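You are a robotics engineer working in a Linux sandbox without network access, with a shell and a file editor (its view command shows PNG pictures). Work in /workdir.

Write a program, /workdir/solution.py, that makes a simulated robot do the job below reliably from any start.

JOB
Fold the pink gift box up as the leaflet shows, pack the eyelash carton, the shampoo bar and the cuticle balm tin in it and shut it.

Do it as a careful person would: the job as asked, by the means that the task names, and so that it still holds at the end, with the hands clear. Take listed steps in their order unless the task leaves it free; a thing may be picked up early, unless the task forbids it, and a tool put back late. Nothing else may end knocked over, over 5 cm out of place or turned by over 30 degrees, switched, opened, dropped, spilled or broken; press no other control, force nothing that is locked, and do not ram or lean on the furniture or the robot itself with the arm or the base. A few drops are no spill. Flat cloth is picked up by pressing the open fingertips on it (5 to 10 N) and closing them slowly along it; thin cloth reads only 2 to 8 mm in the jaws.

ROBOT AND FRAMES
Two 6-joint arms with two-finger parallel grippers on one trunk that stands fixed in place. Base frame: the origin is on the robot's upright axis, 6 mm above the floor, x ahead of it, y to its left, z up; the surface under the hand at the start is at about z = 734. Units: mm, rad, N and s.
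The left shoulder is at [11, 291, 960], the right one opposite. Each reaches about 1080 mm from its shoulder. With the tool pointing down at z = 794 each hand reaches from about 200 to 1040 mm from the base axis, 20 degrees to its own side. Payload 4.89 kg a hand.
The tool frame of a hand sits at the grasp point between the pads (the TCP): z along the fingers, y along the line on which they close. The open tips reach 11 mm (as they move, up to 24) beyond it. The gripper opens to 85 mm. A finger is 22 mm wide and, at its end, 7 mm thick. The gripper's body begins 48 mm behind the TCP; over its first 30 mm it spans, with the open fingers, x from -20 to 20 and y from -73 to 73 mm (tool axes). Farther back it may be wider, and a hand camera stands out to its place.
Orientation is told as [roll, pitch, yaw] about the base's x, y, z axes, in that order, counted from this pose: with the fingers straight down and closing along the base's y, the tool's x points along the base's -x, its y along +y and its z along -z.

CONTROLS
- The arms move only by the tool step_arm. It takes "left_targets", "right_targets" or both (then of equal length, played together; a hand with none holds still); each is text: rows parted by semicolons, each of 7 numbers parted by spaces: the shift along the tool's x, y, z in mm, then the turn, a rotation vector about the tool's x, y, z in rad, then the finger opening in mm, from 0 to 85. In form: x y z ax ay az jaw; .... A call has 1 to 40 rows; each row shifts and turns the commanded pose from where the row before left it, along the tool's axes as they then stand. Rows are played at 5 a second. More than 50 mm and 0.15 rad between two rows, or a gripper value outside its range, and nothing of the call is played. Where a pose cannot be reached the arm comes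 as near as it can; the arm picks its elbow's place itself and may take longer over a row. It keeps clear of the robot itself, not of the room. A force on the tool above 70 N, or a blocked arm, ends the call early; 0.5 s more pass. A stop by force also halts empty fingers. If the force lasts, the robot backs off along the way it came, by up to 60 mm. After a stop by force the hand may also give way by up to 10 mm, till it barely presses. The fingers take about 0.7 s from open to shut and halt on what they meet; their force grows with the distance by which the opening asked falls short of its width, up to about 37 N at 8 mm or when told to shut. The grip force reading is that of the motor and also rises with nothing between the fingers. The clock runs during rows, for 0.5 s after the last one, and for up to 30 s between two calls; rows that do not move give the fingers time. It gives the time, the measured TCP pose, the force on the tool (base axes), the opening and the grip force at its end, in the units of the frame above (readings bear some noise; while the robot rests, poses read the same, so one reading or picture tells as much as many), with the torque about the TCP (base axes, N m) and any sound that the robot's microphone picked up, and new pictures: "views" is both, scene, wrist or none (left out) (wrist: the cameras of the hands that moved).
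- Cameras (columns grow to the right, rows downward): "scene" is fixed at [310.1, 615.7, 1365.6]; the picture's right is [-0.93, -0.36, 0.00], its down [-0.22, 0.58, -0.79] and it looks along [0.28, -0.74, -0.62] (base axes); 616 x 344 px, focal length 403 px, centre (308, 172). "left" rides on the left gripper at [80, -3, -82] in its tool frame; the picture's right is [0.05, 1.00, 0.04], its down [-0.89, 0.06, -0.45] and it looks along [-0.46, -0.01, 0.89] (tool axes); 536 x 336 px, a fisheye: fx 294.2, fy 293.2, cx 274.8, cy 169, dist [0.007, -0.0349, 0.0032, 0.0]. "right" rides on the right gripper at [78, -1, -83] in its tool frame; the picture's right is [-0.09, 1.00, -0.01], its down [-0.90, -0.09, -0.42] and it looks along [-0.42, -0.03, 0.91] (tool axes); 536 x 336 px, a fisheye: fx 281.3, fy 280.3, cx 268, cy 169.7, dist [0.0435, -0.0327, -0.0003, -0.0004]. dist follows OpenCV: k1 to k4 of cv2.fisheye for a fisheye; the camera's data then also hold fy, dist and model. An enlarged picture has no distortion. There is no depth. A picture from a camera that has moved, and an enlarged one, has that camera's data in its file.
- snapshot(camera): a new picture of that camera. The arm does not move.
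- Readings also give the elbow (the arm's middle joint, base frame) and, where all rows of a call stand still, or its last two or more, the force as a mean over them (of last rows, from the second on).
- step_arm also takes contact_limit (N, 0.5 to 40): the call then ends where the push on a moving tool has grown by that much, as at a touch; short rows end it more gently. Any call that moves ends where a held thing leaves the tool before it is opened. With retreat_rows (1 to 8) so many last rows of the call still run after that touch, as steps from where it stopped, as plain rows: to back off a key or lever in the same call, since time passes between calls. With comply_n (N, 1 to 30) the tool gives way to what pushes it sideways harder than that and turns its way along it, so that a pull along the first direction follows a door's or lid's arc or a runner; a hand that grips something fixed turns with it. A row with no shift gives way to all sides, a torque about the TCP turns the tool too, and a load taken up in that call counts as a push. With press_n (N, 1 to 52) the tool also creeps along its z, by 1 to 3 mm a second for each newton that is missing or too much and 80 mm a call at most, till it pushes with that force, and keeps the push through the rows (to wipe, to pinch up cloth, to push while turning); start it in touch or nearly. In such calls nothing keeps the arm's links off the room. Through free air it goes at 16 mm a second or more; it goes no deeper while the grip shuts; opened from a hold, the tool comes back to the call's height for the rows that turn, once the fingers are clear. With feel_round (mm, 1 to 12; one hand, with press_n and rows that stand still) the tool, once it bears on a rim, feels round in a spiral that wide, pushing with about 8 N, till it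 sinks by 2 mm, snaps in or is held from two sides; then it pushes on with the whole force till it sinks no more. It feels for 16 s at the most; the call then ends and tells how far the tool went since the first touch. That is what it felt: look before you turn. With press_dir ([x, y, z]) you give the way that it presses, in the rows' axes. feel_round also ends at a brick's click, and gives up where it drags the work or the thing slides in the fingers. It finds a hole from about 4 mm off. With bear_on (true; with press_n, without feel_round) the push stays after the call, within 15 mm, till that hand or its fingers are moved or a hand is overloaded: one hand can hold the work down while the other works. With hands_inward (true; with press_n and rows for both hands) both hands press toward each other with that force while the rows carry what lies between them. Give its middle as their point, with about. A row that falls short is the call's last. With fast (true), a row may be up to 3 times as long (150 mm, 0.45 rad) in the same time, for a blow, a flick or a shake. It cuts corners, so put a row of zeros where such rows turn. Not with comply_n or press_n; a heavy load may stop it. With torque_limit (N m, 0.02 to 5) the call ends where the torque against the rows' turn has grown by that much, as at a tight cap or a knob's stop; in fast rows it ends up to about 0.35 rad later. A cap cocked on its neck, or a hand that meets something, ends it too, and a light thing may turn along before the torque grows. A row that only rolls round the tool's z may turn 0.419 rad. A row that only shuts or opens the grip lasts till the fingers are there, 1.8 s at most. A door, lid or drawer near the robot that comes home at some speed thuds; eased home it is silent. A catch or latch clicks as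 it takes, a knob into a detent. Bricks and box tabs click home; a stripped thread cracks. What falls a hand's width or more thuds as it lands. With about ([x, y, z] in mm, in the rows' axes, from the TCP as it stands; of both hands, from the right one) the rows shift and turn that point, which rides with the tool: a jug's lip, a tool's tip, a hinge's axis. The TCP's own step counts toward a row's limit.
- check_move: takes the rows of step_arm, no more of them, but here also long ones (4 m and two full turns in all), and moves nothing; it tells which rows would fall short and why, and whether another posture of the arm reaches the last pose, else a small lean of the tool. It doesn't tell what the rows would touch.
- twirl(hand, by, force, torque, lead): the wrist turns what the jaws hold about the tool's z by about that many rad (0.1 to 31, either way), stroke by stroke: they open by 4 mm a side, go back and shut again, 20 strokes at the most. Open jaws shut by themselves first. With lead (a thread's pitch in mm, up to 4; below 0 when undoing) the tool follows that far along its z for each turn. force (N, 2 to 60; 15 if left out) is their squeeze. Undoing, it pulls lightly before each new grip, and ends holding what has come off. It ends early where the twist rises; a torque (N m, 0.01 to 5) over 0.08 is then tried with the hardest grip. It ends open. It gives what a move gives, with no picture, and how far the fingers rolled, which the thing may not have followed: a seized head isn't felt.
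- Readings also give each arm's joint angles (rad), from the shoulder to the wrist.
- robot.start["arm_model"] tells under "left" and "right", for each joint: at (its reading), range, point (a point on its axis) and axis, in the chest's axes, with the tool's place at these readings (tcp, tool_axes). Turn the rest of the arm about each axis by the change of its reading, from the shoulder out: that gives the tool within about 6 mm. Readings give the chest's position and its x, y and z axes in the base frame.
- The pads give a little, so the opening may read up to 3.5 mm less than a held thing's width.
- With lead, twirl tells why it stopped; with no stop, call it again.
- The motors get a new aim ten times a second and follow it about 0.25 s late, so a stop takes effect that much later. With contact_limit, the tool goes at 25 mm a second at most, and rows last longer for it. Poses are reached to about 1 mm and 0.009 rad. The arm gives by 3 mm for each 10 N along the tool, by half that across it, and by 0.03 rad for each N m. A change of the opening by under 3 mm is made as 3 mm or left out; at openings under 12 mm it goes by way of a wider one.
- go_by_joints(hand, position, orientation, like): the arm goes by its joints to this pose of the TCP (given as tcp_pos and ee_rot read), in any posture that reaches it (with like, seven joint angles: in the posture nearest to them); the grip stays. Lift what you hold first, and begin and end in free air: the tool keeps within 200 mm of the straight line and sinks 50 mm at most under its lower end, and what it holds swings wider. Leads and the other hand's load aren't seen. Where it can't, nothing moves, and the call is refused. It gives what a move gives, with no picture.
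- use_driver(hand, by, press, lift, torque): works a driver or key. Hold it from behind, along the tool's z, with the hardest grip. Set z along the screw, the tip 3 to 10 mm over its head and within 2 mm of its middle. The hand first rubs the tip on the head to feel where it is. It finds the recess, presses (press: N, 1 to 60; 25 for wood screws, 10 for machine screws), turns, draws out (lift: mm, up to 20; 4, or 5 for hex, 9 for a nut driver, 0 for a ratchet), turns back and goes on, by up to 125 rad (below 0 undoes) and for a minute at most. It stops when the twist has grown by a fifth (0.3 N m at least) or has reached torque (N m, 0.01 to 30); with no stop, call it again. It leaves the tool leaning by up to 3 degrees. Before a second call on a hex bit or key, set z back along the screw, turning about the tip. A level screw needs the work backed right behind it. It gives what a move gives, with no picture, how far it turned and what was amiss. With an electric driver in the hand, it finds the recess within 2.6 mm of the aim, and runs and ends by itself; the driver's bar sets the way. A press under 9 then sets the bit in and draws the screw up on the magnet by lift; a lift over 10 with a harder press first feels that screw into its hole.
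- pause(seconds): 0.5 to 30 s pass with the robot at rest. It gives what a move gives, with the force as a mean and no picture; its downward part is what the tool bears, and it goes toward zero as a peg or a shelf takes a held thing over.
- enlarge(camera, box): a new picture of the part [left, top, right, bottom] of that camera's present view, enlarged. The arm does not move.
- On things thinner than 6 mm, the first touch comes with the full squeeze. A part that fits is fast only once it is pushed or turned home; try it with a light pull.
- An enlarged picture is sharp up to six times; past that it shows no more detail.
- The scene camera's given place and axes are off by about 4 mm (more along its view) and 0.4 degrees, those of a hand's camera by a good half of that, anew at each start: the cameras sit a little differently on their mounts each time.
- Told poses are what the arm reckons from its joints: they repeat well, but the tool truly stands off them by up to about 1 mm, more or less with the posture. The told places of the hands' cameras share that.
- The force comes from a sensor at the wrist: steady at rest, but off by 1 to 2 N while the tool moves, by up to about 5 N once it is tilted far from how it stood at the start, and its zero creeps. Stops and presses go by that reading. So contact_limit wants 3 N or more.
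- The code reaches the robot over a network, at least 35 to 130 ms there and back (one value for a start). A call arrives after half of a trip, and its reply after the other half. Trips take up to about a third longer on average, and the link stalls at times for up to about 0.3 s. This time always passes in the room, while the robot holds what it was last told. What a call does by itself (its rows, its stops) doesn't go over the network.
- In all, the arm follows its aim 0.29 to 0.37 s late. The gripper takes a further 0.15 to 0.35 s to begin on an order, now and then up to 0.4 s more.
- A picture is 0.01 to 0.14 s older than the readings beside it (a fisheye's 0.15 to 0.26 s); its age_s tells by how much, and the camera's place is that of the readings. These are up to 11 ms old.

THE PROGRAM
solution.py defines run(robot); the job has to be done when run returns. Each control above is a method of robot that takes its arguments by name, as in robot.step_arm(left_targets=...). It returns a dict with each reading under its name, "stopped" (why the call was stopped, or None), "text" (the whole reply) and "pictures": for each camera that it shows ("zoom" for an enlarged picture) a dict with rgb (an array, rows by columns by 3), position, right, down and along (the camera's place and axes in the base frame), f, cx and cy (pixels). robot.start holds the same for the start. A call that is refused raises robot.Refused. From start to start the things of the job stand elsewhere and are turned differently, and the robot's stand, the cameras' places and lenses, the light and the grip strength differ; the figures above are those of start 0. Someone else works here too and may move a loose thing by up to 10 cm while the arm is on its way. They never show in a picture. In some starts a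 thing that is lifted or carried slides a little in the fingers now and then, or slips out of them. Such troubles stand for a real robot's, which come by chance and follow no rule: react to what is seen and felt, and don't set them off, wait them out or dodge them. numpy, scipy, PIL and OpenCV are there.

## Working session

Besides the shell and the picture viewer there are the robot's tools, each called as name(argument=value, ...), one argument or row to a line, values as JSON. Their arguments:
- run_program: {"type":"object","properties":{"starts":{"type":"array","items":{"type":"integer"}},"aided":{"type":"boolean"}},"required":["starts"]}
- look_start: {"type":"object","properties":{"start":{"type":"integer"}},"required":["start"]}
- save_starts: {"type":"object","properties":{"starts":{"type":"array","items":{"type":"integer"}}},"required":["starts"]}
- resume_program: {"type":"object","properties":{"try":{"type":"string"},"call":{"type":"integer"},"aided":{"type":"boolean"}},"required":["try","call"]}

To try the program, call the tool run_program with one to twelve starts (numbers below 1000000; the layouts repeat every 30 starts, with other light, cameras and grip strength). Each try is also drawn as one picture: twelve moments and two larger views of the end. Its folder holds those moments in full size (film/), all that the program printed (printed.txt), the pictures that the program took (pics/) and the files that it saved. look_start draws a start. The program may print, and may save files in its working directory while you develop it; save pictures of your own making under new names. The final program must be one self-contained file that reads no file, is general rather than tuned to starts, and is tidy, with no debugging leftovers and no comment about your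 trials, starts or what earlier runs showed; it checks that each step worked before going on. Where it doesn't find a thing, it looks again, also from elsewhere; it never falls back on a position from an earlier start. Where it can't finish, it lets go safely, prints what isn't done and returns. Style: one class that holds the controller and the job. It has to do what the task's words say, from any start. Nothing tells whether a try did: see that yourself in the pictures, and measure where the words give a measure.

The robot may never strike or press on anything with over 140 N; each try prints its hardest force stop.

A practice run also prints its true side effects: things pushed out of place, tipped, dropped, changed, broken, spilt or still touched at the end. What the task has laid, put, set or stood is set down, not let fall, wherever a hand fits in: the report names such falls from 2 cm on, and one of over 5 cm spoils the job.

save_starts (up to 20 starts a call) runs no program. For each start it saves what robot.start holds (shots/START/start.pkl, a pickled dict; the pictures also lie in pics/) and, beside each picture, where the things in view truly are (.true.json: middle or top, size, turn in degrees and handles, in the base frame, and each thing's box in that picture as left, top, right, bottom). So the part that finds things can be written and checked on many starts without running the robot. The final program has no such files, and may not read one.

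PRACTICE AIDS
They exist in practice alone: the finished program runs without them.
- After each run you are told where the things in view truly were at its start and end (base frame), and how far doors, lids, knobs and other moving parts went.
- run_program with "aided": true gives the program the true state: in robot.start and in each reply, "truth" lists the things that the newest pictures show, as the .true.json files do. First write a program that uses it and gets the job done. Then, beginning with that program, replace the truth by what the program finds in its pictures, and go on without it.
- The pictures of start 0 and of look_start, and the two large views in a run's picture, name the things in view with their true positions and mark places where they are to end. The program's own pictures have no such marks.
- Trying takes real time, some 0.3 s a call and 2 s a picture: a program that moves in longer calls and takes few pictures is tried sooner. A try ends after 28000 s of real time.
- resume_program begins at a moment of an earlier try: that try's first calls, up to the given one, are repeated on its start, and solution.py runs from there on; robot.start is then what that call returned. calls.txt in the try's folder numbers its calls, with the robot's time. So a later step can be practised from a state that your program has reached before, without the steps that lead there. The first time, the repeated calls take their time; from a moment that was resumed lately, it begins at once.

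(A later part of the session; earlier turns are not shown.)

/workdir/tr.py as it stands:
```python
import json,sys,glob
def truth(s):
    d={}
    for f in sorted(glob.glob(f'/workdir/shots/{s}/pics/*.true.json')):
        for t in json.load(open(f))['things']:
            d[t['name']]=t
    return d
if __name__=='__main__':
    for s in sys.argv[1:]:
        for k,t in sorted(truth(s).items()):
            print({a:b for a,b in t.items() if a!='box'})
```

```bash
cd /workdir && cat src/b_see.py src/c_fold.py
```

```text
    # ---- seeing ----

    def picture(self, s):
        """A picture without distortion from a hand's camera, once the hand has come to rest."""
        self.wait(0.5)
        picture = dict(self.note(self.robot.enlarge(camera=HAND[s], box=[100, 0, 436, 336]))['pictures']['zoom'])
        picture['hand'] = s
        return picture

    def look_at(self, s, target, heading, slant, distance):
        """A picture of a point (base frame), looking along a heading and by `slant` off the vertical."""
        easiest = bearing(*(target - self.shoulder(s))[:2])
        heading = easiest + np.clip(wrapped(heading - easiest), -140, 140)
        for _ in range(60):
            rot = turn('z', heading) @ turn('y', 17 - slant) @ DOWN
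            eye = target - distance * (turn('z', heading) @ [sin(slant), 0, -cos(slant)])
            place = eye - rot @ [79, 0, -82]
            if self.posture(s, place, rot)[0] > 25:
                break
            heading += np.clip(easiest - heading, -3, 3)
            slant += 0.3
        self.go(s, (place, rot, 85))
        return self.picture(s)

    def look_at_box(self, s, azimuth):
        """A picture of the box from the front (azimuth 0) round to the hand's own side (90)."""
        return self.look_at(s, self.to_base(s, (10, 20, 65)), self.known['yaw'] - s * azimuth, 45, 370)

    # ---- folding ----

    def feel_table(self, s, pose_at, pad):
        """The height to aim at for the fingertip to bear lightly on the table under pose_at(z)."""
        self.go(s, pose_at(10))
        self.zero[s] = self.force(s)
        self.go(s, pose_at(-8), step=2, contact_limit=4)
        return self.tip(s, pad)[2] - 2

    def bear_on_edge(self, s, pose_at, outward, past, push):
        """Sets a pad against a flap's edge; gives how far past it pose_at(past) has to aim."""
        self.go(s, pose_at(-4), pose_at(past), step=3)
        for _ in range(3):
            missing = push - (self.force(s) - self.zero[s]) @ outward
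            if missing < 1:
                break
            past += min(missing / 1.5, 3)
            self.go(s, pose_at(past))
        return past

    def lift_back_wall(self, s):
        """Rubs the lid up off the table by a wing's edge, then pulls the back wall up by it."""
        def edge(past, z, a=0):
            radius = 93.3 - past
            return self.at(s, (113 + radius * cos(a), 97 - 0.15 * past, z + radius * sin(a)), 0, 0.8 * a - 5, -73, 50, 1)

        def fork(a, away=0):
            radius = np.interp(a, [0, 30, 60], [143, 135, 130]) + away
            return self.at(s, (54 + radius * cos(a), 100, max(6, radius * sin(a))), 8,
                           np.interp(a, [20, 60], [-8, -20]), -80, 85, 1)

        self.go(s, self.at(s, (130, 130, 130), 0, 5, -73, 50), edge(-10, 40))
        table = self.feel_table(s, lambda z: edge(-10, z), 1)
        past = self.bear_on_edge(s, lambda past: edge(past, table), [1, 0, 0], 7, 10.5)
        self.go(s, *(edge(past, table, a) for a in [*range(1, 10), *range(10, 51, 2)]));self.st('50')
        self.go(s, edge(-12, table, 50), fork(20, 28), fork(0, 16), step=20)
        self.go(s, *map(fork, range(0, 126, 5)), step=12);self.st('125')
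        self.go(s, fork(110, 5), fork(100, 45), self.at(s, (60, 200, 180), 8, -5, -80, 85, 1), step=20)

    def crease_back_wall(self, s):
        """Bends the wall far over and waits, so that it springs back to upright."""
        def push(a):
            return self.at(s, (59 + 50 * cos(a), 35, 5 + 50 * sin(a)), 30, -10, -90)

        self.go(s, self.at(s, (60, 210, 130), 10, 10, -90), self.at(s, (165, 170, 70), 10, 0, -90),
                self.at(s, (165, 35, 50), 30, -10, -90))
        self.go(s, *map(push, range(80, 141, 10)), push(152), step=12)
        self.wait(6);self.st('145')
        self.go(s, *map(push, range(130, 79, -10)), self.at(s, (140, 35, 60), 30, -10, -90), step=15)
        self.go(s, self.at(s, (140, 200, 110), 15, 0, -90))
        self.stand_aside(s)

    def lift_front_wall(self, s):
        def edge(past, z, a=0):
            return self.at(s, (-54 - 58.4 * cos(a) - 1.4 * sin(a) + past, 25, z + 58.4 * sin(a)), 0, 5, -90, 50, -1)

        self.go(s, self.at(s, (-110, 100, 150), 0, 5, -90, 50), edge(-10, 60))
        table = self.feel_table(s, lambda z: edge(-10, z), -1)
        past = self.bear_on_edge(s, lambda past: edge(past, table), [-1, 0, 0], 10, 14)
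        self.go(s, *(edge(past, table, a) for a in [*range(1, 20), *range(20, 50, 2)]));self.st('48')
        self.go(s, edge(-12, 45), edge(-12, 80), step=15)

    def crease_front_wall(self, s):
        def push(a):
            return self.at(s, (-65 - 48 * cos(a), 55, 2 + 48 * sin(a)), 25)

        self.go(s, self.at(s, (-135, 55, 80), 25), self.at(s, (-135, 55, 7), 25), step=20)
        self.go(s, *map(push, range(10, 141, 10)), push(154), step=10)
        self.wait(6);self.st('145')
        self.go(s, *map(push, range(120, 49, -10)), self.at(s, (-110, 55, 40), 25), self.at(s, (-110, 100, 110), 25))

    def fold_ear(self, s, end):
        """Folds an ear in, far enough for it to spring back to square."""
        def pose(x, y, z, out, back):
            return self.at(s, (end * x, y, z), out if end > 0 else 35, back if end > 0 else 0)

        self.go(s, pose(10, 175, 60, 35, 10), pose(88, 168, 25, 35, 10), pose(92, 125, 18, 48, 10))
        self.go(s, pose(66, 127, 18, 51, 10), pose(48, 124, 18, 51, 10), pose(33, 113, 16, 51, 10),
                pose(25, 96, 14, 45, 10), pose(24, 58, 14, 45, 15), step=8)
        self.wait(6);self.st('ear')
        self.go(s, pose(24, 110, 14, 45, 10), pose(10, 160, 30, 35, 10), step=15)

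    def nudge_walls(self, s):
        """Pushes the back and front walls upright: only then does a side wall close over their ears."""
        for end in (1, -1):
            def pose(x, y, out=45):
                return self.at(s, (end * x, y, 35), out if end > 0 else 25)

            self.go(s, pose(10, 175, 30), pose(88, 170, 30), pose(88, 75))
            self.go(s, pose(65.5, 75), pose(80, 75), step=5)
            self.go(s, pose(88, 75), pose(88, 170, 30))
        self.st('nudged')

    def lift_side_edge(self, s):
        def edge(past, z, a=0):
            return self.at(s, (0, 159.2 + (57.8 - past) * cos(a), z + (57.8 - past) * sin(a)), 5, 0, 0, 50, 1)

        self.go(s, edge(-10, 50))
        table = self.feel_table(s, lambda z: edge(-10, z), 1)
        past = self.bear_on_edge(s, lambda past: edge(past, table), [0, s, 0], 7, 11)
        self.go(s, *(edge(past, table, a) for a in [*range(1, 10), *range(10, 52, 2)]));self.st('60')
        self.go(s, edge(-15, 55), step=15)

    def raise_side(self, s):
        def fork(a, away=0):
            radius = np.interp(a, [0, 30, 60], [118, 111, 106]) + away
            return self.at(s, (0, 93.2 + radius * cos(a), max(4, radius * sin(a))), 20, min(0.4 * a, 18), 0, 50, 1)

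        self.go(s, fork(20, 30), fork(0, 18), step=20)
        self.go(s, *map(fork, range(0, 106, 5)), step=10);self.st('105')
        self.go(s, *map(fork, range(100, 49, -10)), fork(50, 50), step=20)

    def roll_side(self, s):
        """Rolls the inner wall over the ears and squeezes it till its tabs drop into the slots.

        The fingertip keeps sliding away from the wall's top, so that both creases there bend.
        """
        def inner(y, z, out=0, jaw=56):
            return self.at(s, (0, y, z), out, 14, 0, jaw, -1)

        self.go(s, inner(205, 140, 15, 0), inner(215, 100, 20, 0), inner(200, 60, 28, 0))
        self.go(s, inner(160, 62, 28, 0), inner(130, 75, 22, 0), inner(110, 80, 15, 0), inner(90, 80, 10, 20),
                inner(78, 78, 5, 50), inner(70, 72), step=8)
        self.go(s, inner(64, 63), inner(60, 52), inner(59, 41), step=5)
        self.go(s, inner(62, 29), inner(68, 20, 0, 44), step=5);self.st('44')
        for jaw, z in ((25, 18), (14, 17), (6, 16)):
            self.go(s, inner(90 - jaw / 2, z, 0, jaw))
        self.go(s, inner(90, 16, 0, 0), inner(90, 4, 0, 0), step=4);self.st('drag')
        self.go(s, inner(90, 12, 0, 0), inner(75, 14, 0, 30), inner(75, 14, 0, 30))
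        self.go(s, inner(75, 85, 0, 30))

    def seat_side(self, s):
        """Presses a locked side wall home."""
        def pose(z):
            return self.at(s, (0, 87, z), 0, 14)

        self.go(s, pose(85))
        self.go(s, pose(70), pose(52), step=4)
        self.go(s, pose(85), self.at(s, (-30, 130, 120), 10, 14))
```

```bash
cd /workdir && cat src/d_lid.py src/e_pack.py src/f_job.py src/z_dev.py t_full.py mk.sh last.sh
```

```text
    # ---- the lid ----

    def fold_wing(self, s):
        """Sweeps a lid wing round with the front finger and squeezes it against the lid."""
        def front(x, y, jaw=30, out=50, back=0):
            return self.at(s, (x, y, 94), out, back, -90, jaw, -1)

        self.go(s, front(0, 170, 30, 30, 10), front(92, 165, 30, 30, 10), front(92, 125, 30, 40, 5))
        self.go(s, front(62, 122, 30, 45), front(40, 113, 50), front(24, 97, 55), step=8);self.st('w90')
        self.go(s, front(21, 80, 45), front(26, 65, 34), front(34, 57, 25), front(40, 55, 17), step=4)
        self.wait(6);self.st('w155')
        self.go(s, front(34, 57, 25), front(26, 65, 34), front(21, 80, 45), front(18, 120, 50), step=6)
        self.go(s, front(-10, 165, 50, 30, 10))

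    @staticmethod
    def lid_point(lean, bend, along, off=0):
        """A point (X, 0, Z) at a distance past the tuck's crease (before it: on the lid) and off the card."""
        angle = lean + bend * (along > 0)
        return np.array([55 - 104.6 * sin(lean) - along * sin(angle) + off * cos(angle), 0,
                         60.4 + 104.6 * cos(lean) + along * cos(angle) + off * sin(angle)])

    def crease_tuck(self, s):
        """Takes the tuck flap loosely between the pads, bends it forward and the lid back."""
        def fork(lean, bend, along=6, jaw=12):
            return self.at(s, self.lid_point(lean, bend, along), 0, lean + bend, -90, jaw)

        self.go(s, self.at(s, (0, 170, 200), 10, 5, -90, 70), self.at(s, (45, 130, 195), 5, 0, -90, 70),
                fork(5, 0, 25, 70))
        self.go(s, fork(0, 0, 12), fork(0, 0));self.st('fork',p=(30,0,110),half=100)
        self.go(s, *(fork(-55 * k, 105 * k) for k in np.linspace(0, 1, 16)), step=10)
        self.wait(5);self.st('bent',p=(30,0,110),half=100)
        self.go(s, *(fork(-55 * k, 105 * k) for k in np.linspace(1, 0.55, 8)), fork(-30, 58, 6, 50), step=10)
        self.go(s, fork(-30, 58, 75, 50), self.at(s, (0, 100, 220), 10, 20, -90, 50));self.st('rel',p=(30,0,110),half=100)

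    def shut_lid(self, s):
        """One fingertip on the tuck flap and one on the lid steer the flap in behind the front wall."""
        def push(lean, bend=62, up=0):
            jaw = np.interp(lean, [-10, 20], [0, 52])
            return self.at(s, self.lid_point(lean, bend, 33, 1.4) + [0, 0, up], 0, 10, -90, jaw, -1)

        def both(lean, bend):
            front = self.lid_point(lean, bend, 33, 1.4)
            x, _, z = self.lid_point(lean, bend, -45, 2.4) - front
            return self.at(s, front, 0, np.degrees(np.arctan2(z, x)), -90, 52, -1)

        self.go(s, push(10, up=45), push(-42, up=48), push(-45))
        self.go(s, *map(push, range(-40, 21, 5)), step=12);self.st('20',p=(30,0,90),half=90)
        self.go(s, *map(push, range(22, 51, 2)));self.st('50',p=(30,0,90),half=90)
        self.go(s, *(push(50 + k / 2, 60 + 6 * k) for k in range(1, 9)), step=2);self.st('54')
        self.go(s, *(both(lean, 108) for lean in range(56, 69, 2)), both(73, 100), step=3);self.st('73')
        rear = [self.at(s, self.lid_point(lean, 0, -45, 1.4), 0, 20, -90, 70, 1) for lean in range(73, 92, 3)]
        self.go(s, *rear, step=3);self.st('91')
        self.go(s, self.shifted(s, (0, 0, 50)), self.at(s, (-35, 0, 90), 0, 0, -90));self.st('rel')
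        self.go(s, self.at(s, (-35, 0, 57), 0, 0, -90), step=3)
        self.wait(6);self.st('press')
        self.go(s, self.at(s, (-35, 0, 120), 0, 0, -90), step=10);self.st('rel')

    # ---- packing ----

    def gripping(self, s, point, heading, width, jaw):
        """The pose that has a thing of this width at the fingertips, the wrist leaning to its camera."""
        place, rot, _ = self.reachable(s, point, turn('z', heading) @ turn('y', -15) @ DOWN, width)
        return place, rot, float(np.clip(jaw, 0, 85))

    def pick(self, s, item, squeeze):
        """Takes an item across its width; tells whether it is in the fingers."""
        middle, width = np.array([item['x'], item['y'], self.known['z']]), item['width']

        def pose(z, jaw):
            return self.gripping(s, middle + [0, 0, z], item['heading'], width, jaw)

        self.go(s, pose(60, width + 8), pose(35, width + 8))
        for _ in range(2):
            self.go(s, pose(-3, width + 8), step=3, contact_limit=4)
            foot = self.tip(s)[2]
            if foot < 12.5:
                break
            self.go(s, pose(foot + 2, width + 8), pose(foot + 2, width + 26))
            self.go(s, pose(foot + 2, width + 8))
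        else:
            self.go(s, pose(60, width + 8))
            return False
        self.go(s, pose(foot + 4, width + 8))
        self.go(s, pose(foot + 4, width - squeeze));print('   foot %.1f grip w %.1f f %.1f'%(foot,self.width(s),self.reading[HAND[s]+'_finger_force']))
        self.go(s, pose(40, self.jaw[s]), step=10)
        return True

    def put(self, s, y, spin, support):
        """Carries the held item to the box and sets it down; the fingers pass the rim at (0, y)."""
        width, jaw = self.width(s), self.jaw[s]

        def pose(*point):
            return self.gripping(s, self.to_base(s, point), self.known['yaw'] + s * spin, width, jaw)

        slope = self.to_box(s, self.origin + pose(0, y, support)[1][:, 2])
        x, y, z = np.array([0, y, 60]) + slope * (support + 6 - 60) / slope[2]
        self.go(s, self.shifted(s, (0, max(0, 210 - self.tip(s)[1]), 0)), pose(-10, 210, 40), pose(-10, 180, 80),
                pose(-20, 130, 80), pose(-20, y, 80), pose(0, y, 72), step=25)
        self.go(s, pose(x, y, z + 12), step=10)
        self.go(s, pose(x, y, z - 5), step=3, contact_limit=5);self.st('down')
        self.go(s, self.shifted(s, (0, 0, 0), width + 6))
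        self.go(s, self.shifted(s, -slope * 30), step=10)
        return x, y

    def push_aside(self, s, x, y):
        """Slides the shampoo bar toward the side wall, where open fingers could not set it."""
        def pose(y, z):
            return self.at(s, (x, y, z), 0, 10)

        self.go(s, pose(y, 36), pose(y, 36))
        self.go(s, pose(y - 48, 36), pose(y - 48, 9), step=12)
        self.go(s, pose(0, 9), step=6)
        self.go(s, pose(-8, 9), pose(-8, 36))

    # ---- the job ----

    def nearer_hand(self, x, y):
        return min(HAND, key=lambda s: np.linalg.norm(self.to_base(s, (x, y, 0)) - self.shoulder(s)))

    def fold_up(self):
        s = self.lead = self.nearer_hand(210, 130)
        self.stand_aside(s)
        self.hold_floor(-s, -35, 60, 30, 35, -15)
        self.inspect(s, {})
        self.lift_back_wall(s)
        self.crease_back_wall(s)
        self.hold_floor(-s, 25, 0, 38, 5, 0, 17)
        self.inspect(s, {('wall', 1): 82, 'lid': 10})
        self.lift_front_wall(s)
        self.inspect(s, {('wall', -1): 20})
        self.crease_front_wall(s)
        self.inspect(s, {('wall', -1): 85})
        for side in (s, -s):
            self.fold_ear(side, 1)
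            self.fold_ear(side, -1)
            self.inspect(side, {('ear', side, 1): 88, ('ear', side, -1): 88})
            if side == s:
                self.swap(s, self.hold_floor)
        self.nudge_walls(-s)
        for side in (-s, s):
            self.lift_side_edge(side)
            self.raise_side(side)
            self.inspect(side, {('outer', side): 48, ('inner', side): 15})
            self.roll_side(side)
            self.seat_side(side)
            self.inspect(side, {('outer', side): 90, ('top', side): 90, ('inner', side): 90})
            self.swap(side, self.hold_floor if side != s else self.hold_rim)
        for side in (-s, s):
            self.fold_wing(side)
            self.inspect(side, {('wing', side): 93})
            if side != s:
                self.swap(side, self.hold_rim)
        s = self.nearer_hand(80, 0)
        self.swap(-s, self.hold_rim)
        self.crease_tuck(s)
        self.inspect(s, {'lid': -27, 'tuck': 55})

    def swap(self, s, hold):
        """Hand s takes over the holding, and the other hand sees where the box is now."""
        if s not in self.pinned:
            self.stand_aside(s)
            self.stand_aside(-s)
            hold(s)
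            self.inspect(-s, {})

    def pack(self):
        s = -1
        self.swap(-s, self.hold_rim)
        for name, squeeze, y, spin, support in (('shampoo bar', 8, 15, 0, CARD), ('cuticle balm tin', 8, -25, -38, CARD),
                                                ('eyelash carton', 3, 0, -90, 21)):
            item = self.find_item(s, name)
            if not self.pick(s, item, squeeze):
                raise RuntimeError(name)
            x, y = self.put(s, y, spin, support)
            if name == 'shampoo bar':
                self.push_aside(s, x, y)
            self.go(s, self.shifted(s, (-10, 0, 50)), self.shifted(s, (-40, 0, 70)), self.shifted(s, (-40, 150, 80)))
            self.inspect(s, {})

    def shut(self):
        s = self.nearer_hand(80, 0)
        self.swap(-s, self.hold_rim)
        self.shut_lid(s)
        self.stand_aside(s)
        self.stand_aside(-s)
        self.inspect(s, {'lid': 90, 'tuck': 90})


import pickle
np.set_printoptions(suppress=True,precision=1,linewidth=220)
I=lambda v:'('+','.join('%d'%round(x) for x in v)+')'
KEY={'fw':('wall',-1),'bw':('wall',1),'l':'lid','tf':'tuck'}
for _c,_s in(('l',1),('r',-1)):
    KEY.update({_c+'fe':('ear',_s,-1),_c+'be':('ear',_s,1),_c+'ow':('outer',_s),_c+'wt':('top',_s),_c+'iw':('inner',_s),_c+'lw':('wing',_s)})
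AB={v:k for k,v in KEY.items()}
class Log(GiftBoxJob):
    """records truth beside each picture; changes nothing"""
    quiet=False
    def __init__(s,robot):
        s.T={};s.n=0;s.fresh=set();s.old={};s.line='';super().__init__(robot);s.n=-1;s.note(robot.start)
    def note(s,r):
        s.n+=1
        if r.get('truth'): s.fresh=set()
        for t in r.get('truth') or []:
            n=t['name'].replace('pink gift box ','')
            if 'now' in t: n=''.join(w[0] for w in n.split())
            s.T[n]=t;s.fresh.add(n)
        if s.n and 'left_tcp_pos' in r:
            odd=[l[:130] for l in r['text'].split('\n') if (':' not in l[:28] or 'sound' in l) and 'allow a turn' not in l and 'picture' not in l and 'as much as was asked' not in l and l.strip()]
            if odd: print('  [%d]'%s.n,odd)
        return super().note(r)
    def picture(s,h):
        p=super().picture(h)
        pickle.dump(dict(p,rgb=cv2.imencode('.png',p['rgb'])[1],truth=dict(s.T),fresh=s.fresh,known=dict(s.known),tag=getattr(s,'tag','')),open('v%03d.pkl'%s.n,'wb'))
        return p
    def changes(s):
        new={n:t['now'] for n,t in sorted(s.T.items()) if 'now' in t and abs(t['now']-s.old.get(n,0))>1.5};s.old.update(new)
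        return ' '.join('%s=%.0f'%q for q in new.items())
    def st(s,tag='',**k):
        if s.quiet: return
        for c in ['scene']+[HAND[h] for h in HAND if h not in s.pinned][:1]: s.note(s.robot.snapshot(camera=c))
        d=s.to_box(1,np.array(s.T['pink gift box']['centre']))[:2]
        print('<%s %s%s>'%(tag,s.changes(),' box'+I(d) if abs(d).max()>3 else ''),end=' ')
class Dev(Log):
    def frame(s):
        b=s.T['pink gift box'];s.known.update(x=b['centre'][0],y=b['centre'][1],yaw=b['yaw']+90)
        if not s.known['z']: s.known['z']=(b['foot_top_z'][0]+b['foot_top_z'][1]+b['centre'][2])/3-1.4
        s.known.update({KEY[n]:t['now'] for n,t in s.T.items() if n in KEY})
    def find_blank(s):
        s.frame();s.tag='blank'
        for h in(1,-1):
            tg=s.to_base(h,(50,0,0));e=bearing(*(tg-s.shoulder(h))[:2])
            for a,sl in((-60,40),(0,25),(60,40)): s.look_at(h,tg,e-h*a,sl,400)
            s.stand_aside(h)
    def inspect(s,h,expect):
        s.tag=expect
        for az in(25,75): s.look_at_box(h,az)
        s.frame();print('[%d]'%s.n,s.changes())
        bad=[k for k,v in expect.items() if abs(s.known[k]-v)>20]
        if bad: raise RuntimeError(bad)
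    def find_item(s,h,name):
        s.tag=name;s.stand_aside(h);tg=np.array(s.T[name]['centre']);e=bearing(*(tg-s.shoulder(h))[:2])
        for a in(-55,55): s.look_at(h,tg,e+a,35,330)
        t=s.T[name];hd=e+wrapped(t['yaw']-e,180)*('tin' not in name)
        s.look_at(h,np.array(t['centre']),hd,40,200);t=s.T[name];hd=e+wrapped(t['yaw']-e,180)*('tin' not in name)
        return dict(x=t['centre'][0],y=t['centre'][1],width=t['size'][1],heading=hd)
    def goods(s):
        for n in('shampoo bar','cuticle balm tin','eyelash carton'): t=s.T[n];print(n,I(s.to_box(1,np.array(t['centre']))),int(wrapped(t['yaw']-s.known['yaw'],180)),t['tilt'],end='; ')
    def resume(s):
        s.note(s.robot.snapshot(camera='scene'));s.frame()
        for h in HAND:
            if s.jaw[h]<2: s.jaw[h]=0
            if s.force(h)[2]>15:
                s.way_out[h]=[s.shifted(h,(0,0,25)),s.shifted(h,(-18,35,105))]
                s.aim[h]=(s.aim[h][0]-[0,0,s.force(h)[2]/2.2],s.aim[h][1]);s.pinned[h]=(*s.aim[h],s.jaw[h])
def run(robot):
    d=Dev(robot)
    try: d.find_blank();d.fold_up();d.pack();d.goods();d.shut()
    except RuntimeError as e: print('FAILED',e)
#!/bin/bash
cd /workdir; cat src/[a-y]_*.py src/z_dev.py "$@" > solution.py; python3 -m py_compile solution.py
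#!/bin/bash
# last.sh cols scale n [run] : montage of the last n pictures of the newest run
cd /workdir; r=${4:-$(ls -d runs/* | tail -1)}; python3 mont.py $1 $2 $(ls $r/pics/*.png | tail -$3)
```

```bash
cd /workdir && cat runs/037_start15/printed.txt | cut -c1-600; sed -n 160,175p runs/037_start15/calls.txt | cut -c1-260; cat mont.py; python3 mont.py 2 1.5 runs/037_start15/pics/194_scene.png runs/037_start15/pics/201_scene.png
```

```text
[29] 
<50 l=48 llw=3> <125 bw=96 llw=9> <145 bw=146 l=-2 lbe=-28 llw=1 rbe=-28> [59] bw=76 l=10 lbe=-12 rbe=-12
<48 fw=48> [74] fw=20
<145 fw=148 lfe=-31 rfe=-31> [86] fw=87 lfe=-14 rfe=-14
<ear lbe=147> <ear fw=83 lbe=86 lfe=151> [104] lfe=89
[114] 
<ear bw=81 rbe=148> <ear rbe=87 rfe=151> [132] rfe=89
<nudged bw=86 fw=86 l=7> <60 riw=37 rwt=10> <105 riw=28 row=90> [160] riw=15 row=44 rwt=1
<44 rbe=90 riw=58 row=90 rwt=98>   [167] ['stopped in row 1 (left hand): the force on the tool passed its limit at 70 N (the readings are from after the stop); the commanded']
<drag riw=100 rwt=81 box(0,-6)> [184] riw=97
[194] bw=88
<60 liw=40 lwt=6> <105 liw=30 lwt=9> [214] liw=17 low=43 lwt=1
<44 lbe=89 liw=60 low=89 lwt=97> <drag liw=100 lwt=80> [237] liw=86 lwt=95
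[247] bw=89 fw=89
<w90 l=23 riw=94 rlw=24 rwt=85 box(-5,-2)> <w155 bw=91 l=20 llw=-1 rlw=12 box(-11,-3)> [263] l=14 rlw=9
FAILED [('wing', -1)]
160 302.3 s enlarge
161 306.0 s step_arm
162 310.7 s step_arm
163 313.2 s step_arm
164 315.4 s step_arm
165 315.6 s snapshot
166 315.7 s snapshot
167 316.9 s step_arm
168 317.8 s step_arm
169 319.5 s step_arm
170 320.4 s step_arm
171 321.9 s step_arm
172 322.0 s snapshot
173 322.1 s snapshot
174 323.4 s step_arm
175 324.8 s step_arm
import sys
from PIL import Image
def mont(files,out,cols=2,scale=1):
    ims=[Image.open(f).convert('RGB') for f in files]
    w=max(i.width for i in ims);h=max(i.height for i in ims)
    rows=(len(ims)+cols-1)//cols
    W=Image.new('RGB',(w*cols,h*rows))
    for k,i in enumerate(ims): W.paste(i,(w*(k%cols),h*(k//cols)))
    if scale!=1: W=W.resize((int(W.width*scale),int(W.height*scale)),Image.LANCZOS)
    W.save(out)
if __name__=='__main__':
    mont(sys.argv[3:],'/workdir/pics/m.png',int(sys.argv[1]),float(sys.argv[2]))
```

View /workdir/pics/m.png

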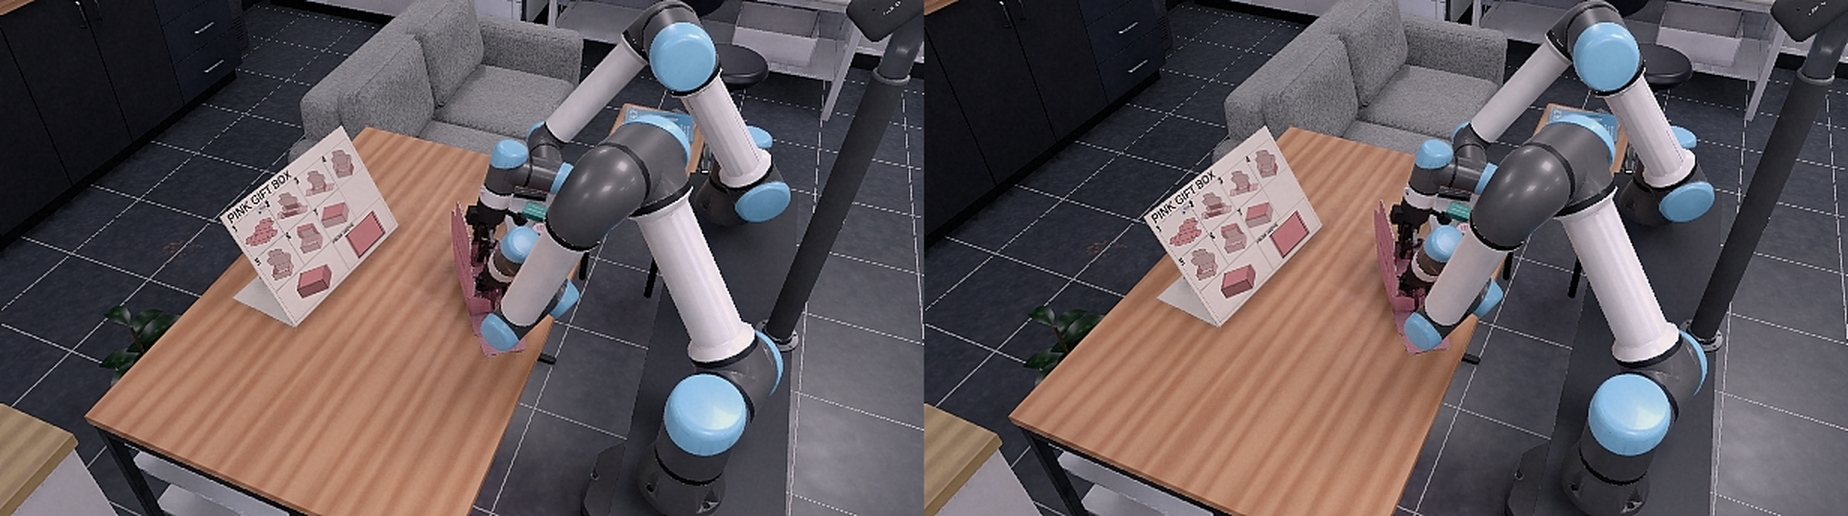

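```bash
cd /workdir && cat geo.py reach.py; cat runs/037_start19/printed.txt | cut -c1-400; ls runs/037_start15 | head -80 | tr '\n' ' '
```

```text
import numpy as np,pickle,cv2
from scipy.spatial import ConvexHull
from lib import *
from functools import lru_cache
S=lambda a:np.sin(np.radians(a));C=lambda a:np.cos(np.radians(a))
def ori(s,out=0,back=0,spin=0): return rx(-s*out)@ry(-back)@rz(s*spin)@DOWN
def at(s,p,out=0,back=0,spin=0,jaw=0,tp=(0,0)):
    R=ori(s,out,back,spin);return np.array([p[0],s*p[1],p[2]])-R@[tp[0],s*tp[1],tipz(jaw)],R,jaw
def prism(yz,x0,x1): return np.array([(x,y,z) for y,z in yz for x in(x0,x1)],float)
@lru_cache(None)
def pieces(j):
    t=tipz(j);h=j/2;ky=np.interp(j,[0,50,85],[62,69,70]);kz=np.interp(j,[0,50,85],[-64,-77,-88]);o={}
    for s in(1,-1):
        m=lambda L:[(s*a,b) for a,b in L]
        o['pad%+d'%s]=prism(m([(h,t),(h+6.5,t),(h+6.5,t-37.5),(h,t-37.5)]),-11,11)
        o['fing%+d'%s]=prism(m([(h+6,t-6.5),(h+13.5,t-6.5),(h+33,t-49),(h+30,t-56),(h+2,t-48)]),-7.5,7.5)
        o['foll%+d'%s]=prism(m([(h+2,t-40),(h+13,t-40),(h+13,t-52),(h+2,t-52)]),-14,14)
        o['knuck%+d'%s]=prism(m([(h+33,t-49),(ky,kz),(ky-6,kz-7),(40,-85),(h+22,t-53)]),-11,11)
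        o['link%+d'%s]=prism(m([(h+2,t-55),(h+13,t-55),(19,-84),(7,-84)]),-19,19)
    o['palm']=prism([(-25,-50),(25,-50),(42,-80),(38,-100),(-38,-100),(-42,-80)],-15,15)
    cyl=lambda r,a,b:np.array([(r*C(q),r*S(q),z) for q in range(0,360,30) for z in(a,b)])
    o['body']=cyl(39,-100,-190);o['wrist']=cyl(46,-190,-300)
    o['xbox']=prism([(-16,-84),(16,-84),(16,-122),(-16,-122)],-55,-32)
    o['cam']=np.array([(x,y,z) for x,z in[(63,-94),(86,-83),(98,-105),(74,-116)] for y in(-16,16)],float)
    o['stalk']=np.array([(x,y,z) for x,z in[(37,-128),(37,-117),(70,-102),(73,-112)] for y in(-6,6)],float)
    r={}
    for k,v in o.items():
        H=ConvexHull(v);pts=[v]
        for f in H.simplices:
            for a,b in((0,1),(1,2),(0,2)): pts.append(np.linspace(v[f[a]],v[f[b]],6))
        r[k]=(np.unique(H.equations.round(5),axis=0),np.unique(np.vstack(pts).round(0),axis=0))
    return r
def dist(pose,P,skip=()):
    p,R,j=pose;Q=(P-p)@R
    return min((float((Q@e[:,:3].T+e[:,3]).max(1).min()),k) for k,(e,_) in pieces(round(j)).items() if not k.startswith(tuple(skip)))
def pts(pose,skip=()):
    p,R,j=pose;return np.vstack([v for k,(_,v) in pieces(round(j)).items() if not k.startswith(tuple(skip))])@R.T+p
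sym=lambda L:L+[(x,-y) for x,y in L[::-1]]
PAN={'floor':(None,None,None,sym([(-54,93.2),(54,93.2)])),
 'fw':('floor',(-54,0),(0,1),sym([(-112.4,90),(-54,90)])),'bw':('floor',(54,0),(0,-1),sym([(54,90),(113,90)])),
 'l':('bw',(113,0),(0,-1),sym([(113,82),(217.6,82)])),'tf':('l',(217.6,0),(0,-1),sym([(217.6,78),(252,78),(265,72),(271,58)]))}
for n,s in(('l',1),('r',-1)):
    m=lambda L:[(x,s*y) for x,y in L];ear=[(57,90),(57,136),(61,139.5),(95,139.5),(109,115),(110,90)]
    PAN[n+'be']=('bw',(0,s*90),(s,0),m(ear));PAN[n+'fe']=('fw',(0,s*90),(s,0),m([(-x,y) for x,y in ear]))
    PAN[n+'ow']=('floor',(0,s*93.2),(s,0),m([(-55.5,93.2),(55.5,93.2),(55.5,152.3),(-55.5,152.3)]))
    PAN[n+'wt']=(n+'ow',(0,s*152.3),(s,0),m([(-51.5,159.2),(51.5,159.2),(51.5,152.3),(-51.5,152.3)]))
    PAN[n+'iw']=(n+'wt',(0,s*159.2),(s,0),m([(-51.5,159.2),(51.5,159.2),(48.5,217),(-48.5,217)]))
    PAN[n+'lw']=('l',(0,s*82),(s,0),m([(115,82),(118,93),(124,104),(134,115),(146,124),(161,133),(195,133),(211,82)]))
GR={}
for k,(_,_,_,poly) in PAN.items():
    a=np.array(poly,np.float32);g=[(x,y) for x in np.arange(a[:,0].min(),a[:,0].max(),4) for y in np.arange(a[:,1].min(),a[:,1].max(),4) if cv2.pointPolygonTest(a,(float(x),float(y)),False)>0]
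    for u,v in zip(a,np.roll(a,1,0)): g+=list(np.linspace(u,v,int(np.linalg.norm(u-v)/2)+2))
    GR[k]=np.c_[np.array(g),np.full(len(g),1.4)]
def frames(ang):
    F={}
    for k,(par,pv,ax,_) in PAN.items():
        if par is None: F[k]=(np.eye(3),np.zeros(3));continue
        R0,t0=F[par];Q=Rot.from_rotvec(np.radians(ang.get(k,0))*np.r_[ax,0]).as_matrix();pv=np.r_[pv,1.4]
        F[k]=(R0@Q,R0@(pv-Q@pv)+t0)
    return F
def report(tag,poses,ang,lim=8,skip=('pad',)):
    F=frames(ang);out=[]
    for i,po in enumerate(poses):
        for k,(R,t) in F.items():
            d,n=dist(po,GR[k]@R.T+t,skip);d-=1.4
            if d<lim and not(k=='floor' and n.startswith('fing') and d>-1.5): out.append('%d:%s/%s %.0f'%(i,k,n,d))
        z=pts(po,('pad','fing'))[:,2].min()
        if z<30: out.append('%d:low %.0f'%(i,z))
    if len(poses)==2:
        d,n=min(dist(poses[0],pts(poses[1])),dist(poses[1],pts(poses[0])))
        if d<45: out.append('hands/%s %.0f'%(n,d))
    print(tag,' '.join(out))
def arm(s,p,R):
    """analytic UR posture: returns (spare reach, wrist1 pos, wrist2 pos, elbow, j5)"""
    base=np.array([60,s*420,960.]);w=p-R[:,2]*242-base;r=np.hypot(*w[:2]);a=np.arctan2(w[1],w[0])+s*np.arcsin(127/r)
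    u=np.array([np.cos(a),np.sin(a),0]);n=np.array([-u[1],u[0],0]);ax=np.cross(R[:,2],n);ax/=np.linalg.norm(ax)
    w1=w-100*ax+s*127*n;d=np.linalg.norm(w1);c=np.clip((425**2+d*d-392**2)/(850*d),-1,1);el=np.arctan2(w1[2],w1@u)+np.arccos(c)
    return 817-d,w1+base,w+base,base+425*(np.cos(el)*u+[0,0,np.sin(el)]),np.degrees(np.arcsin(R[:,2]@n))
from tr import truth
LAY=[truth(i) for i in range(20)]
def reach(tag,s,pose):
    o=[]
    for t in LAY:
        b=t['pink gift box'];B=rz(b['yaw']+90);c=np.array(b['centre'])-[0,0,1.4];r=arm(s,c+B@pose[0],B@pose[1]);o.append((r[0],r[1][2]-c[2]-60))
    o=np.array(o);print(tag,s,'spare',o[:,0].round().astype(int),'w1 min %.0f'%o[:,1].min())
"""offline: play the whole job on a fake robot for each layout; report the auto-lean per stage and rows out of reach"""
import numpy as np,sys,io,contextlib,pickle,inspect
from tr import truth
import solution as S
from scipy.spatial.transform import Rotation
SKIP={'go','play','at','reachable','shifted','pose','edge','fork','push','inner','front','both','gripping','<genexpr>','<lambda>','<listcomp>','feel_table','bear_on_edge','press','stage','carry'}
def stage():
    f=sys._getframe(1)
    while f.f_code.co_name in SKIP: f=f.f_back
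    return f.f_code.co_name
class Fake(S.Dev):
    quiet=True
    def __init__(s,i):
        class R: start=pickle.load(open(f'shots/{i}/start.pkl','rb'))
        R.start['truth']=list(truth(i).values());super().__init__(R);s.tilt={};s.short={};s.rows=0
    def reachable(s,h,p,rot,*a):
        r=super().reachable(h,p,rot,*a);k=stage()+S.HAND[h][0].upper();s.tilt[k]=max(s.tilt.get(k,0),np.degrees(Rotation.from_matrix(rot.T@r[1]).magnitude()));return r
    def play(s,h,rows,**k):
        for p,R,j in rows:
            sp,ro=s.posture(h,p,R);s.rows+=1
            if sp<2 or abs(ro)>174: s.short[stage()+S.HAND[h][0].upper()]=(int(sp),int(ro))
        s.aim[h]=rows[-1][:2];s.jaw[h]=rows[-1][2];return dict(stopped=None,text='')
    def wait(s,t):pass
    def picture(s,h):pass
    def pose(s,h):return s.aim[h] if hasattr(s,'aim') else super().pose(h)
    def force(s,h):return np.zeros(3)
    def inspect(s,h,e):
        for az in(25,75): s.look_at_box(h,az)
if __name__=='__main__':
    for i in range(20):
        f=Fake(i)
        if i==0: print([(np.round(f.posture(h,*f.aim[h])[1]),np.degrees(f.reading[S.HAND[h]+'_joint angles'][6]).round()) for h in(1,-1)],f.posture(1,f.aim[1][0],f.aim[1][1]@S.turn('z',10))[1])
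        with contextlib.redirect_stdout(io.StringIO()): f.find_blank();f.fold_up();f.pack();f.shut()
        print(i,S.HAND[f.lead][0],f.rows,' '.join('%s:%d'%q for q in f.tilt.items() if q[1]>3),f.short or '')
[29] 
<50 l=48 llw=3> <125 bw=94 llw=8> <145 bw=146 l=-2 lbe=-27 llw=1 rbe=-27> [59] bw=76 l=10 lbe=-11 rbe=-11
<48 fw=49 box(4,0)> [74] fw=20
<145 fw=150 lfe=-39 rfe=-39> [86] fw=87 lfe=-18 rfe=-18
<ear lbe=146> <ear fw=83 lbe=86 lfe=154> [104] lfe=90
  [109] ['right hand out of reach, approached as far as the arm can: row 6 (row 6: the arm would meet the other arm; short by 6.0 mm and 0.0']
[114] 
<ear bw=80 rbe=149> <ear rbe=87 rfe=149>   [127] ['right hand out of reach, approached as far as the arm can: row 9 (row 9: the arm would meet the other arm; short by 4.0 mm and 0.0']
[132] rfe=88
<nudged bw=86 fw=86 l=8> <60 riw=38 rwt=8> <105 rfe=90 riw=29 row=90>   [156] ['right hand out of reach, approached as far as the arm can: row 7 (row 7: the arm would meet the other arm; short by 10.0 mm and 0.']
[161] rfe=88 riw=16 row=43 rwt=1
<44 rbe=89 rfe=89 riw=60 row=89 rwt=97> <drag riw=101 rwt=79>   [179] ['right hand out of reach, approached as far as the arm can: row 6 (row 6: the arm would meet the other arm; short by 5.0 mm and 0.0']
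[184] riw=87 rwt=92
[194] bw=88
<60 l=6 liw=35 lwt=11> <105 liw=28> [214] liw=14 low=44 lwt=1
<44 lbe=90 liw=58 low=90 lwt=98> <drag liw=99 lwt=81> [237] liw=86 lwt=95
[247] bw=89 fw=89 l=7
<w90 l=20 rlw=51> <w155 l=6 llw=-0 rlw=158> [263] l=7 rlw=93
[273] 
<w90 l=24 llw=40> <w155 llw=68 rbe=91 rfe=91 row=90 box(8,-6)> [289] bw=91 l=14 llw=38 rbe=90 rfe=90
FAILED [('wing', 1)]
calls.txt film film.png pics printed.txt solution.py v003.pkl v006.pkl v009.pkl v013.pkl v016.pkl v019.pkl v026.pkl v029.pkl v056.pkl v059.pkl v071.pkl v074.pkl v083.pkl v086.pkl v101.pkl v104.pkl v111.pkl v114.pkl v129.pkl v132.pkl v157.pkl v160.pkl v181.pkl v184.pkl v191.pkl v194.pkl v211.pkl v214.pkl v234.pkl v237.pkl v244.pkl v247.pkl v260.pkl v263.pkl 
```

```bash
cd /workdir && ./mk.sh t_full.py && python3 reach.py && python3 -c "
from tr import truth
for i in range(20):
    b=truth(i)['pink gift box'];print(i,[round(x) for x in b['centre'][:2]],round((b['yaw']+90+180)%360-180),end=' | ')
"
```

```text
[(np.float64(-21.0), np.float64(21.0)), (np.float64(-24.0), np.float64(-24.0))] -10.768847319271162
0 l 2056  
1 l 2053  
2 r 2086 putR:5 push_asideR:13 
3 r 2085  
4 l 2060 nudge_wallsR:7 fold_wingR:6 
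5 r 2093  
6 r 2072  
7 l 2040  
8 r 1965  
9 l 2048  
10 l 2030  
11 l 2033  
12 r 1921 fold_earL:20 nudge_wallsL:26 raise_sideL:9 fold_wingL:26 
13 l 2068 putR:3 push_asideR:11 
14 l 2032 fold_earR:6 nudge_wallsR:14 fold_wingR:14 
15 l 2058  
16 l 2045  
17 l 2037  
18 l 2041 lift_back_wallL:3 crease_back_wallL:5 push_asideR:9 
19 l 2032 putR:7 push_asideR:15 
0 [588, 2] 22 | 1 [703, 63] 6 | 2 [699, 273] -37 | 3 [561, 103] -29 | 4 [673, 232] 31 | 5 [569, 214] -29 | 6 [668, 103] -19 | 7 [696, -41] 22 | 8 [690, -198] -18 | 9 [566, -2] 18 | 10 [668, 1] 6 | 11 [550, 345] -6 | 12 [670, -140] -60 | 13 [414, 444] -21 | 14 [594, 345] 39 | 15 [564, 13] 33 | 16 [627, 118] 2 | 17 [568, -23] 24 | 18 [744, 232] -16 | 19 [706, 294] -16 | 
```

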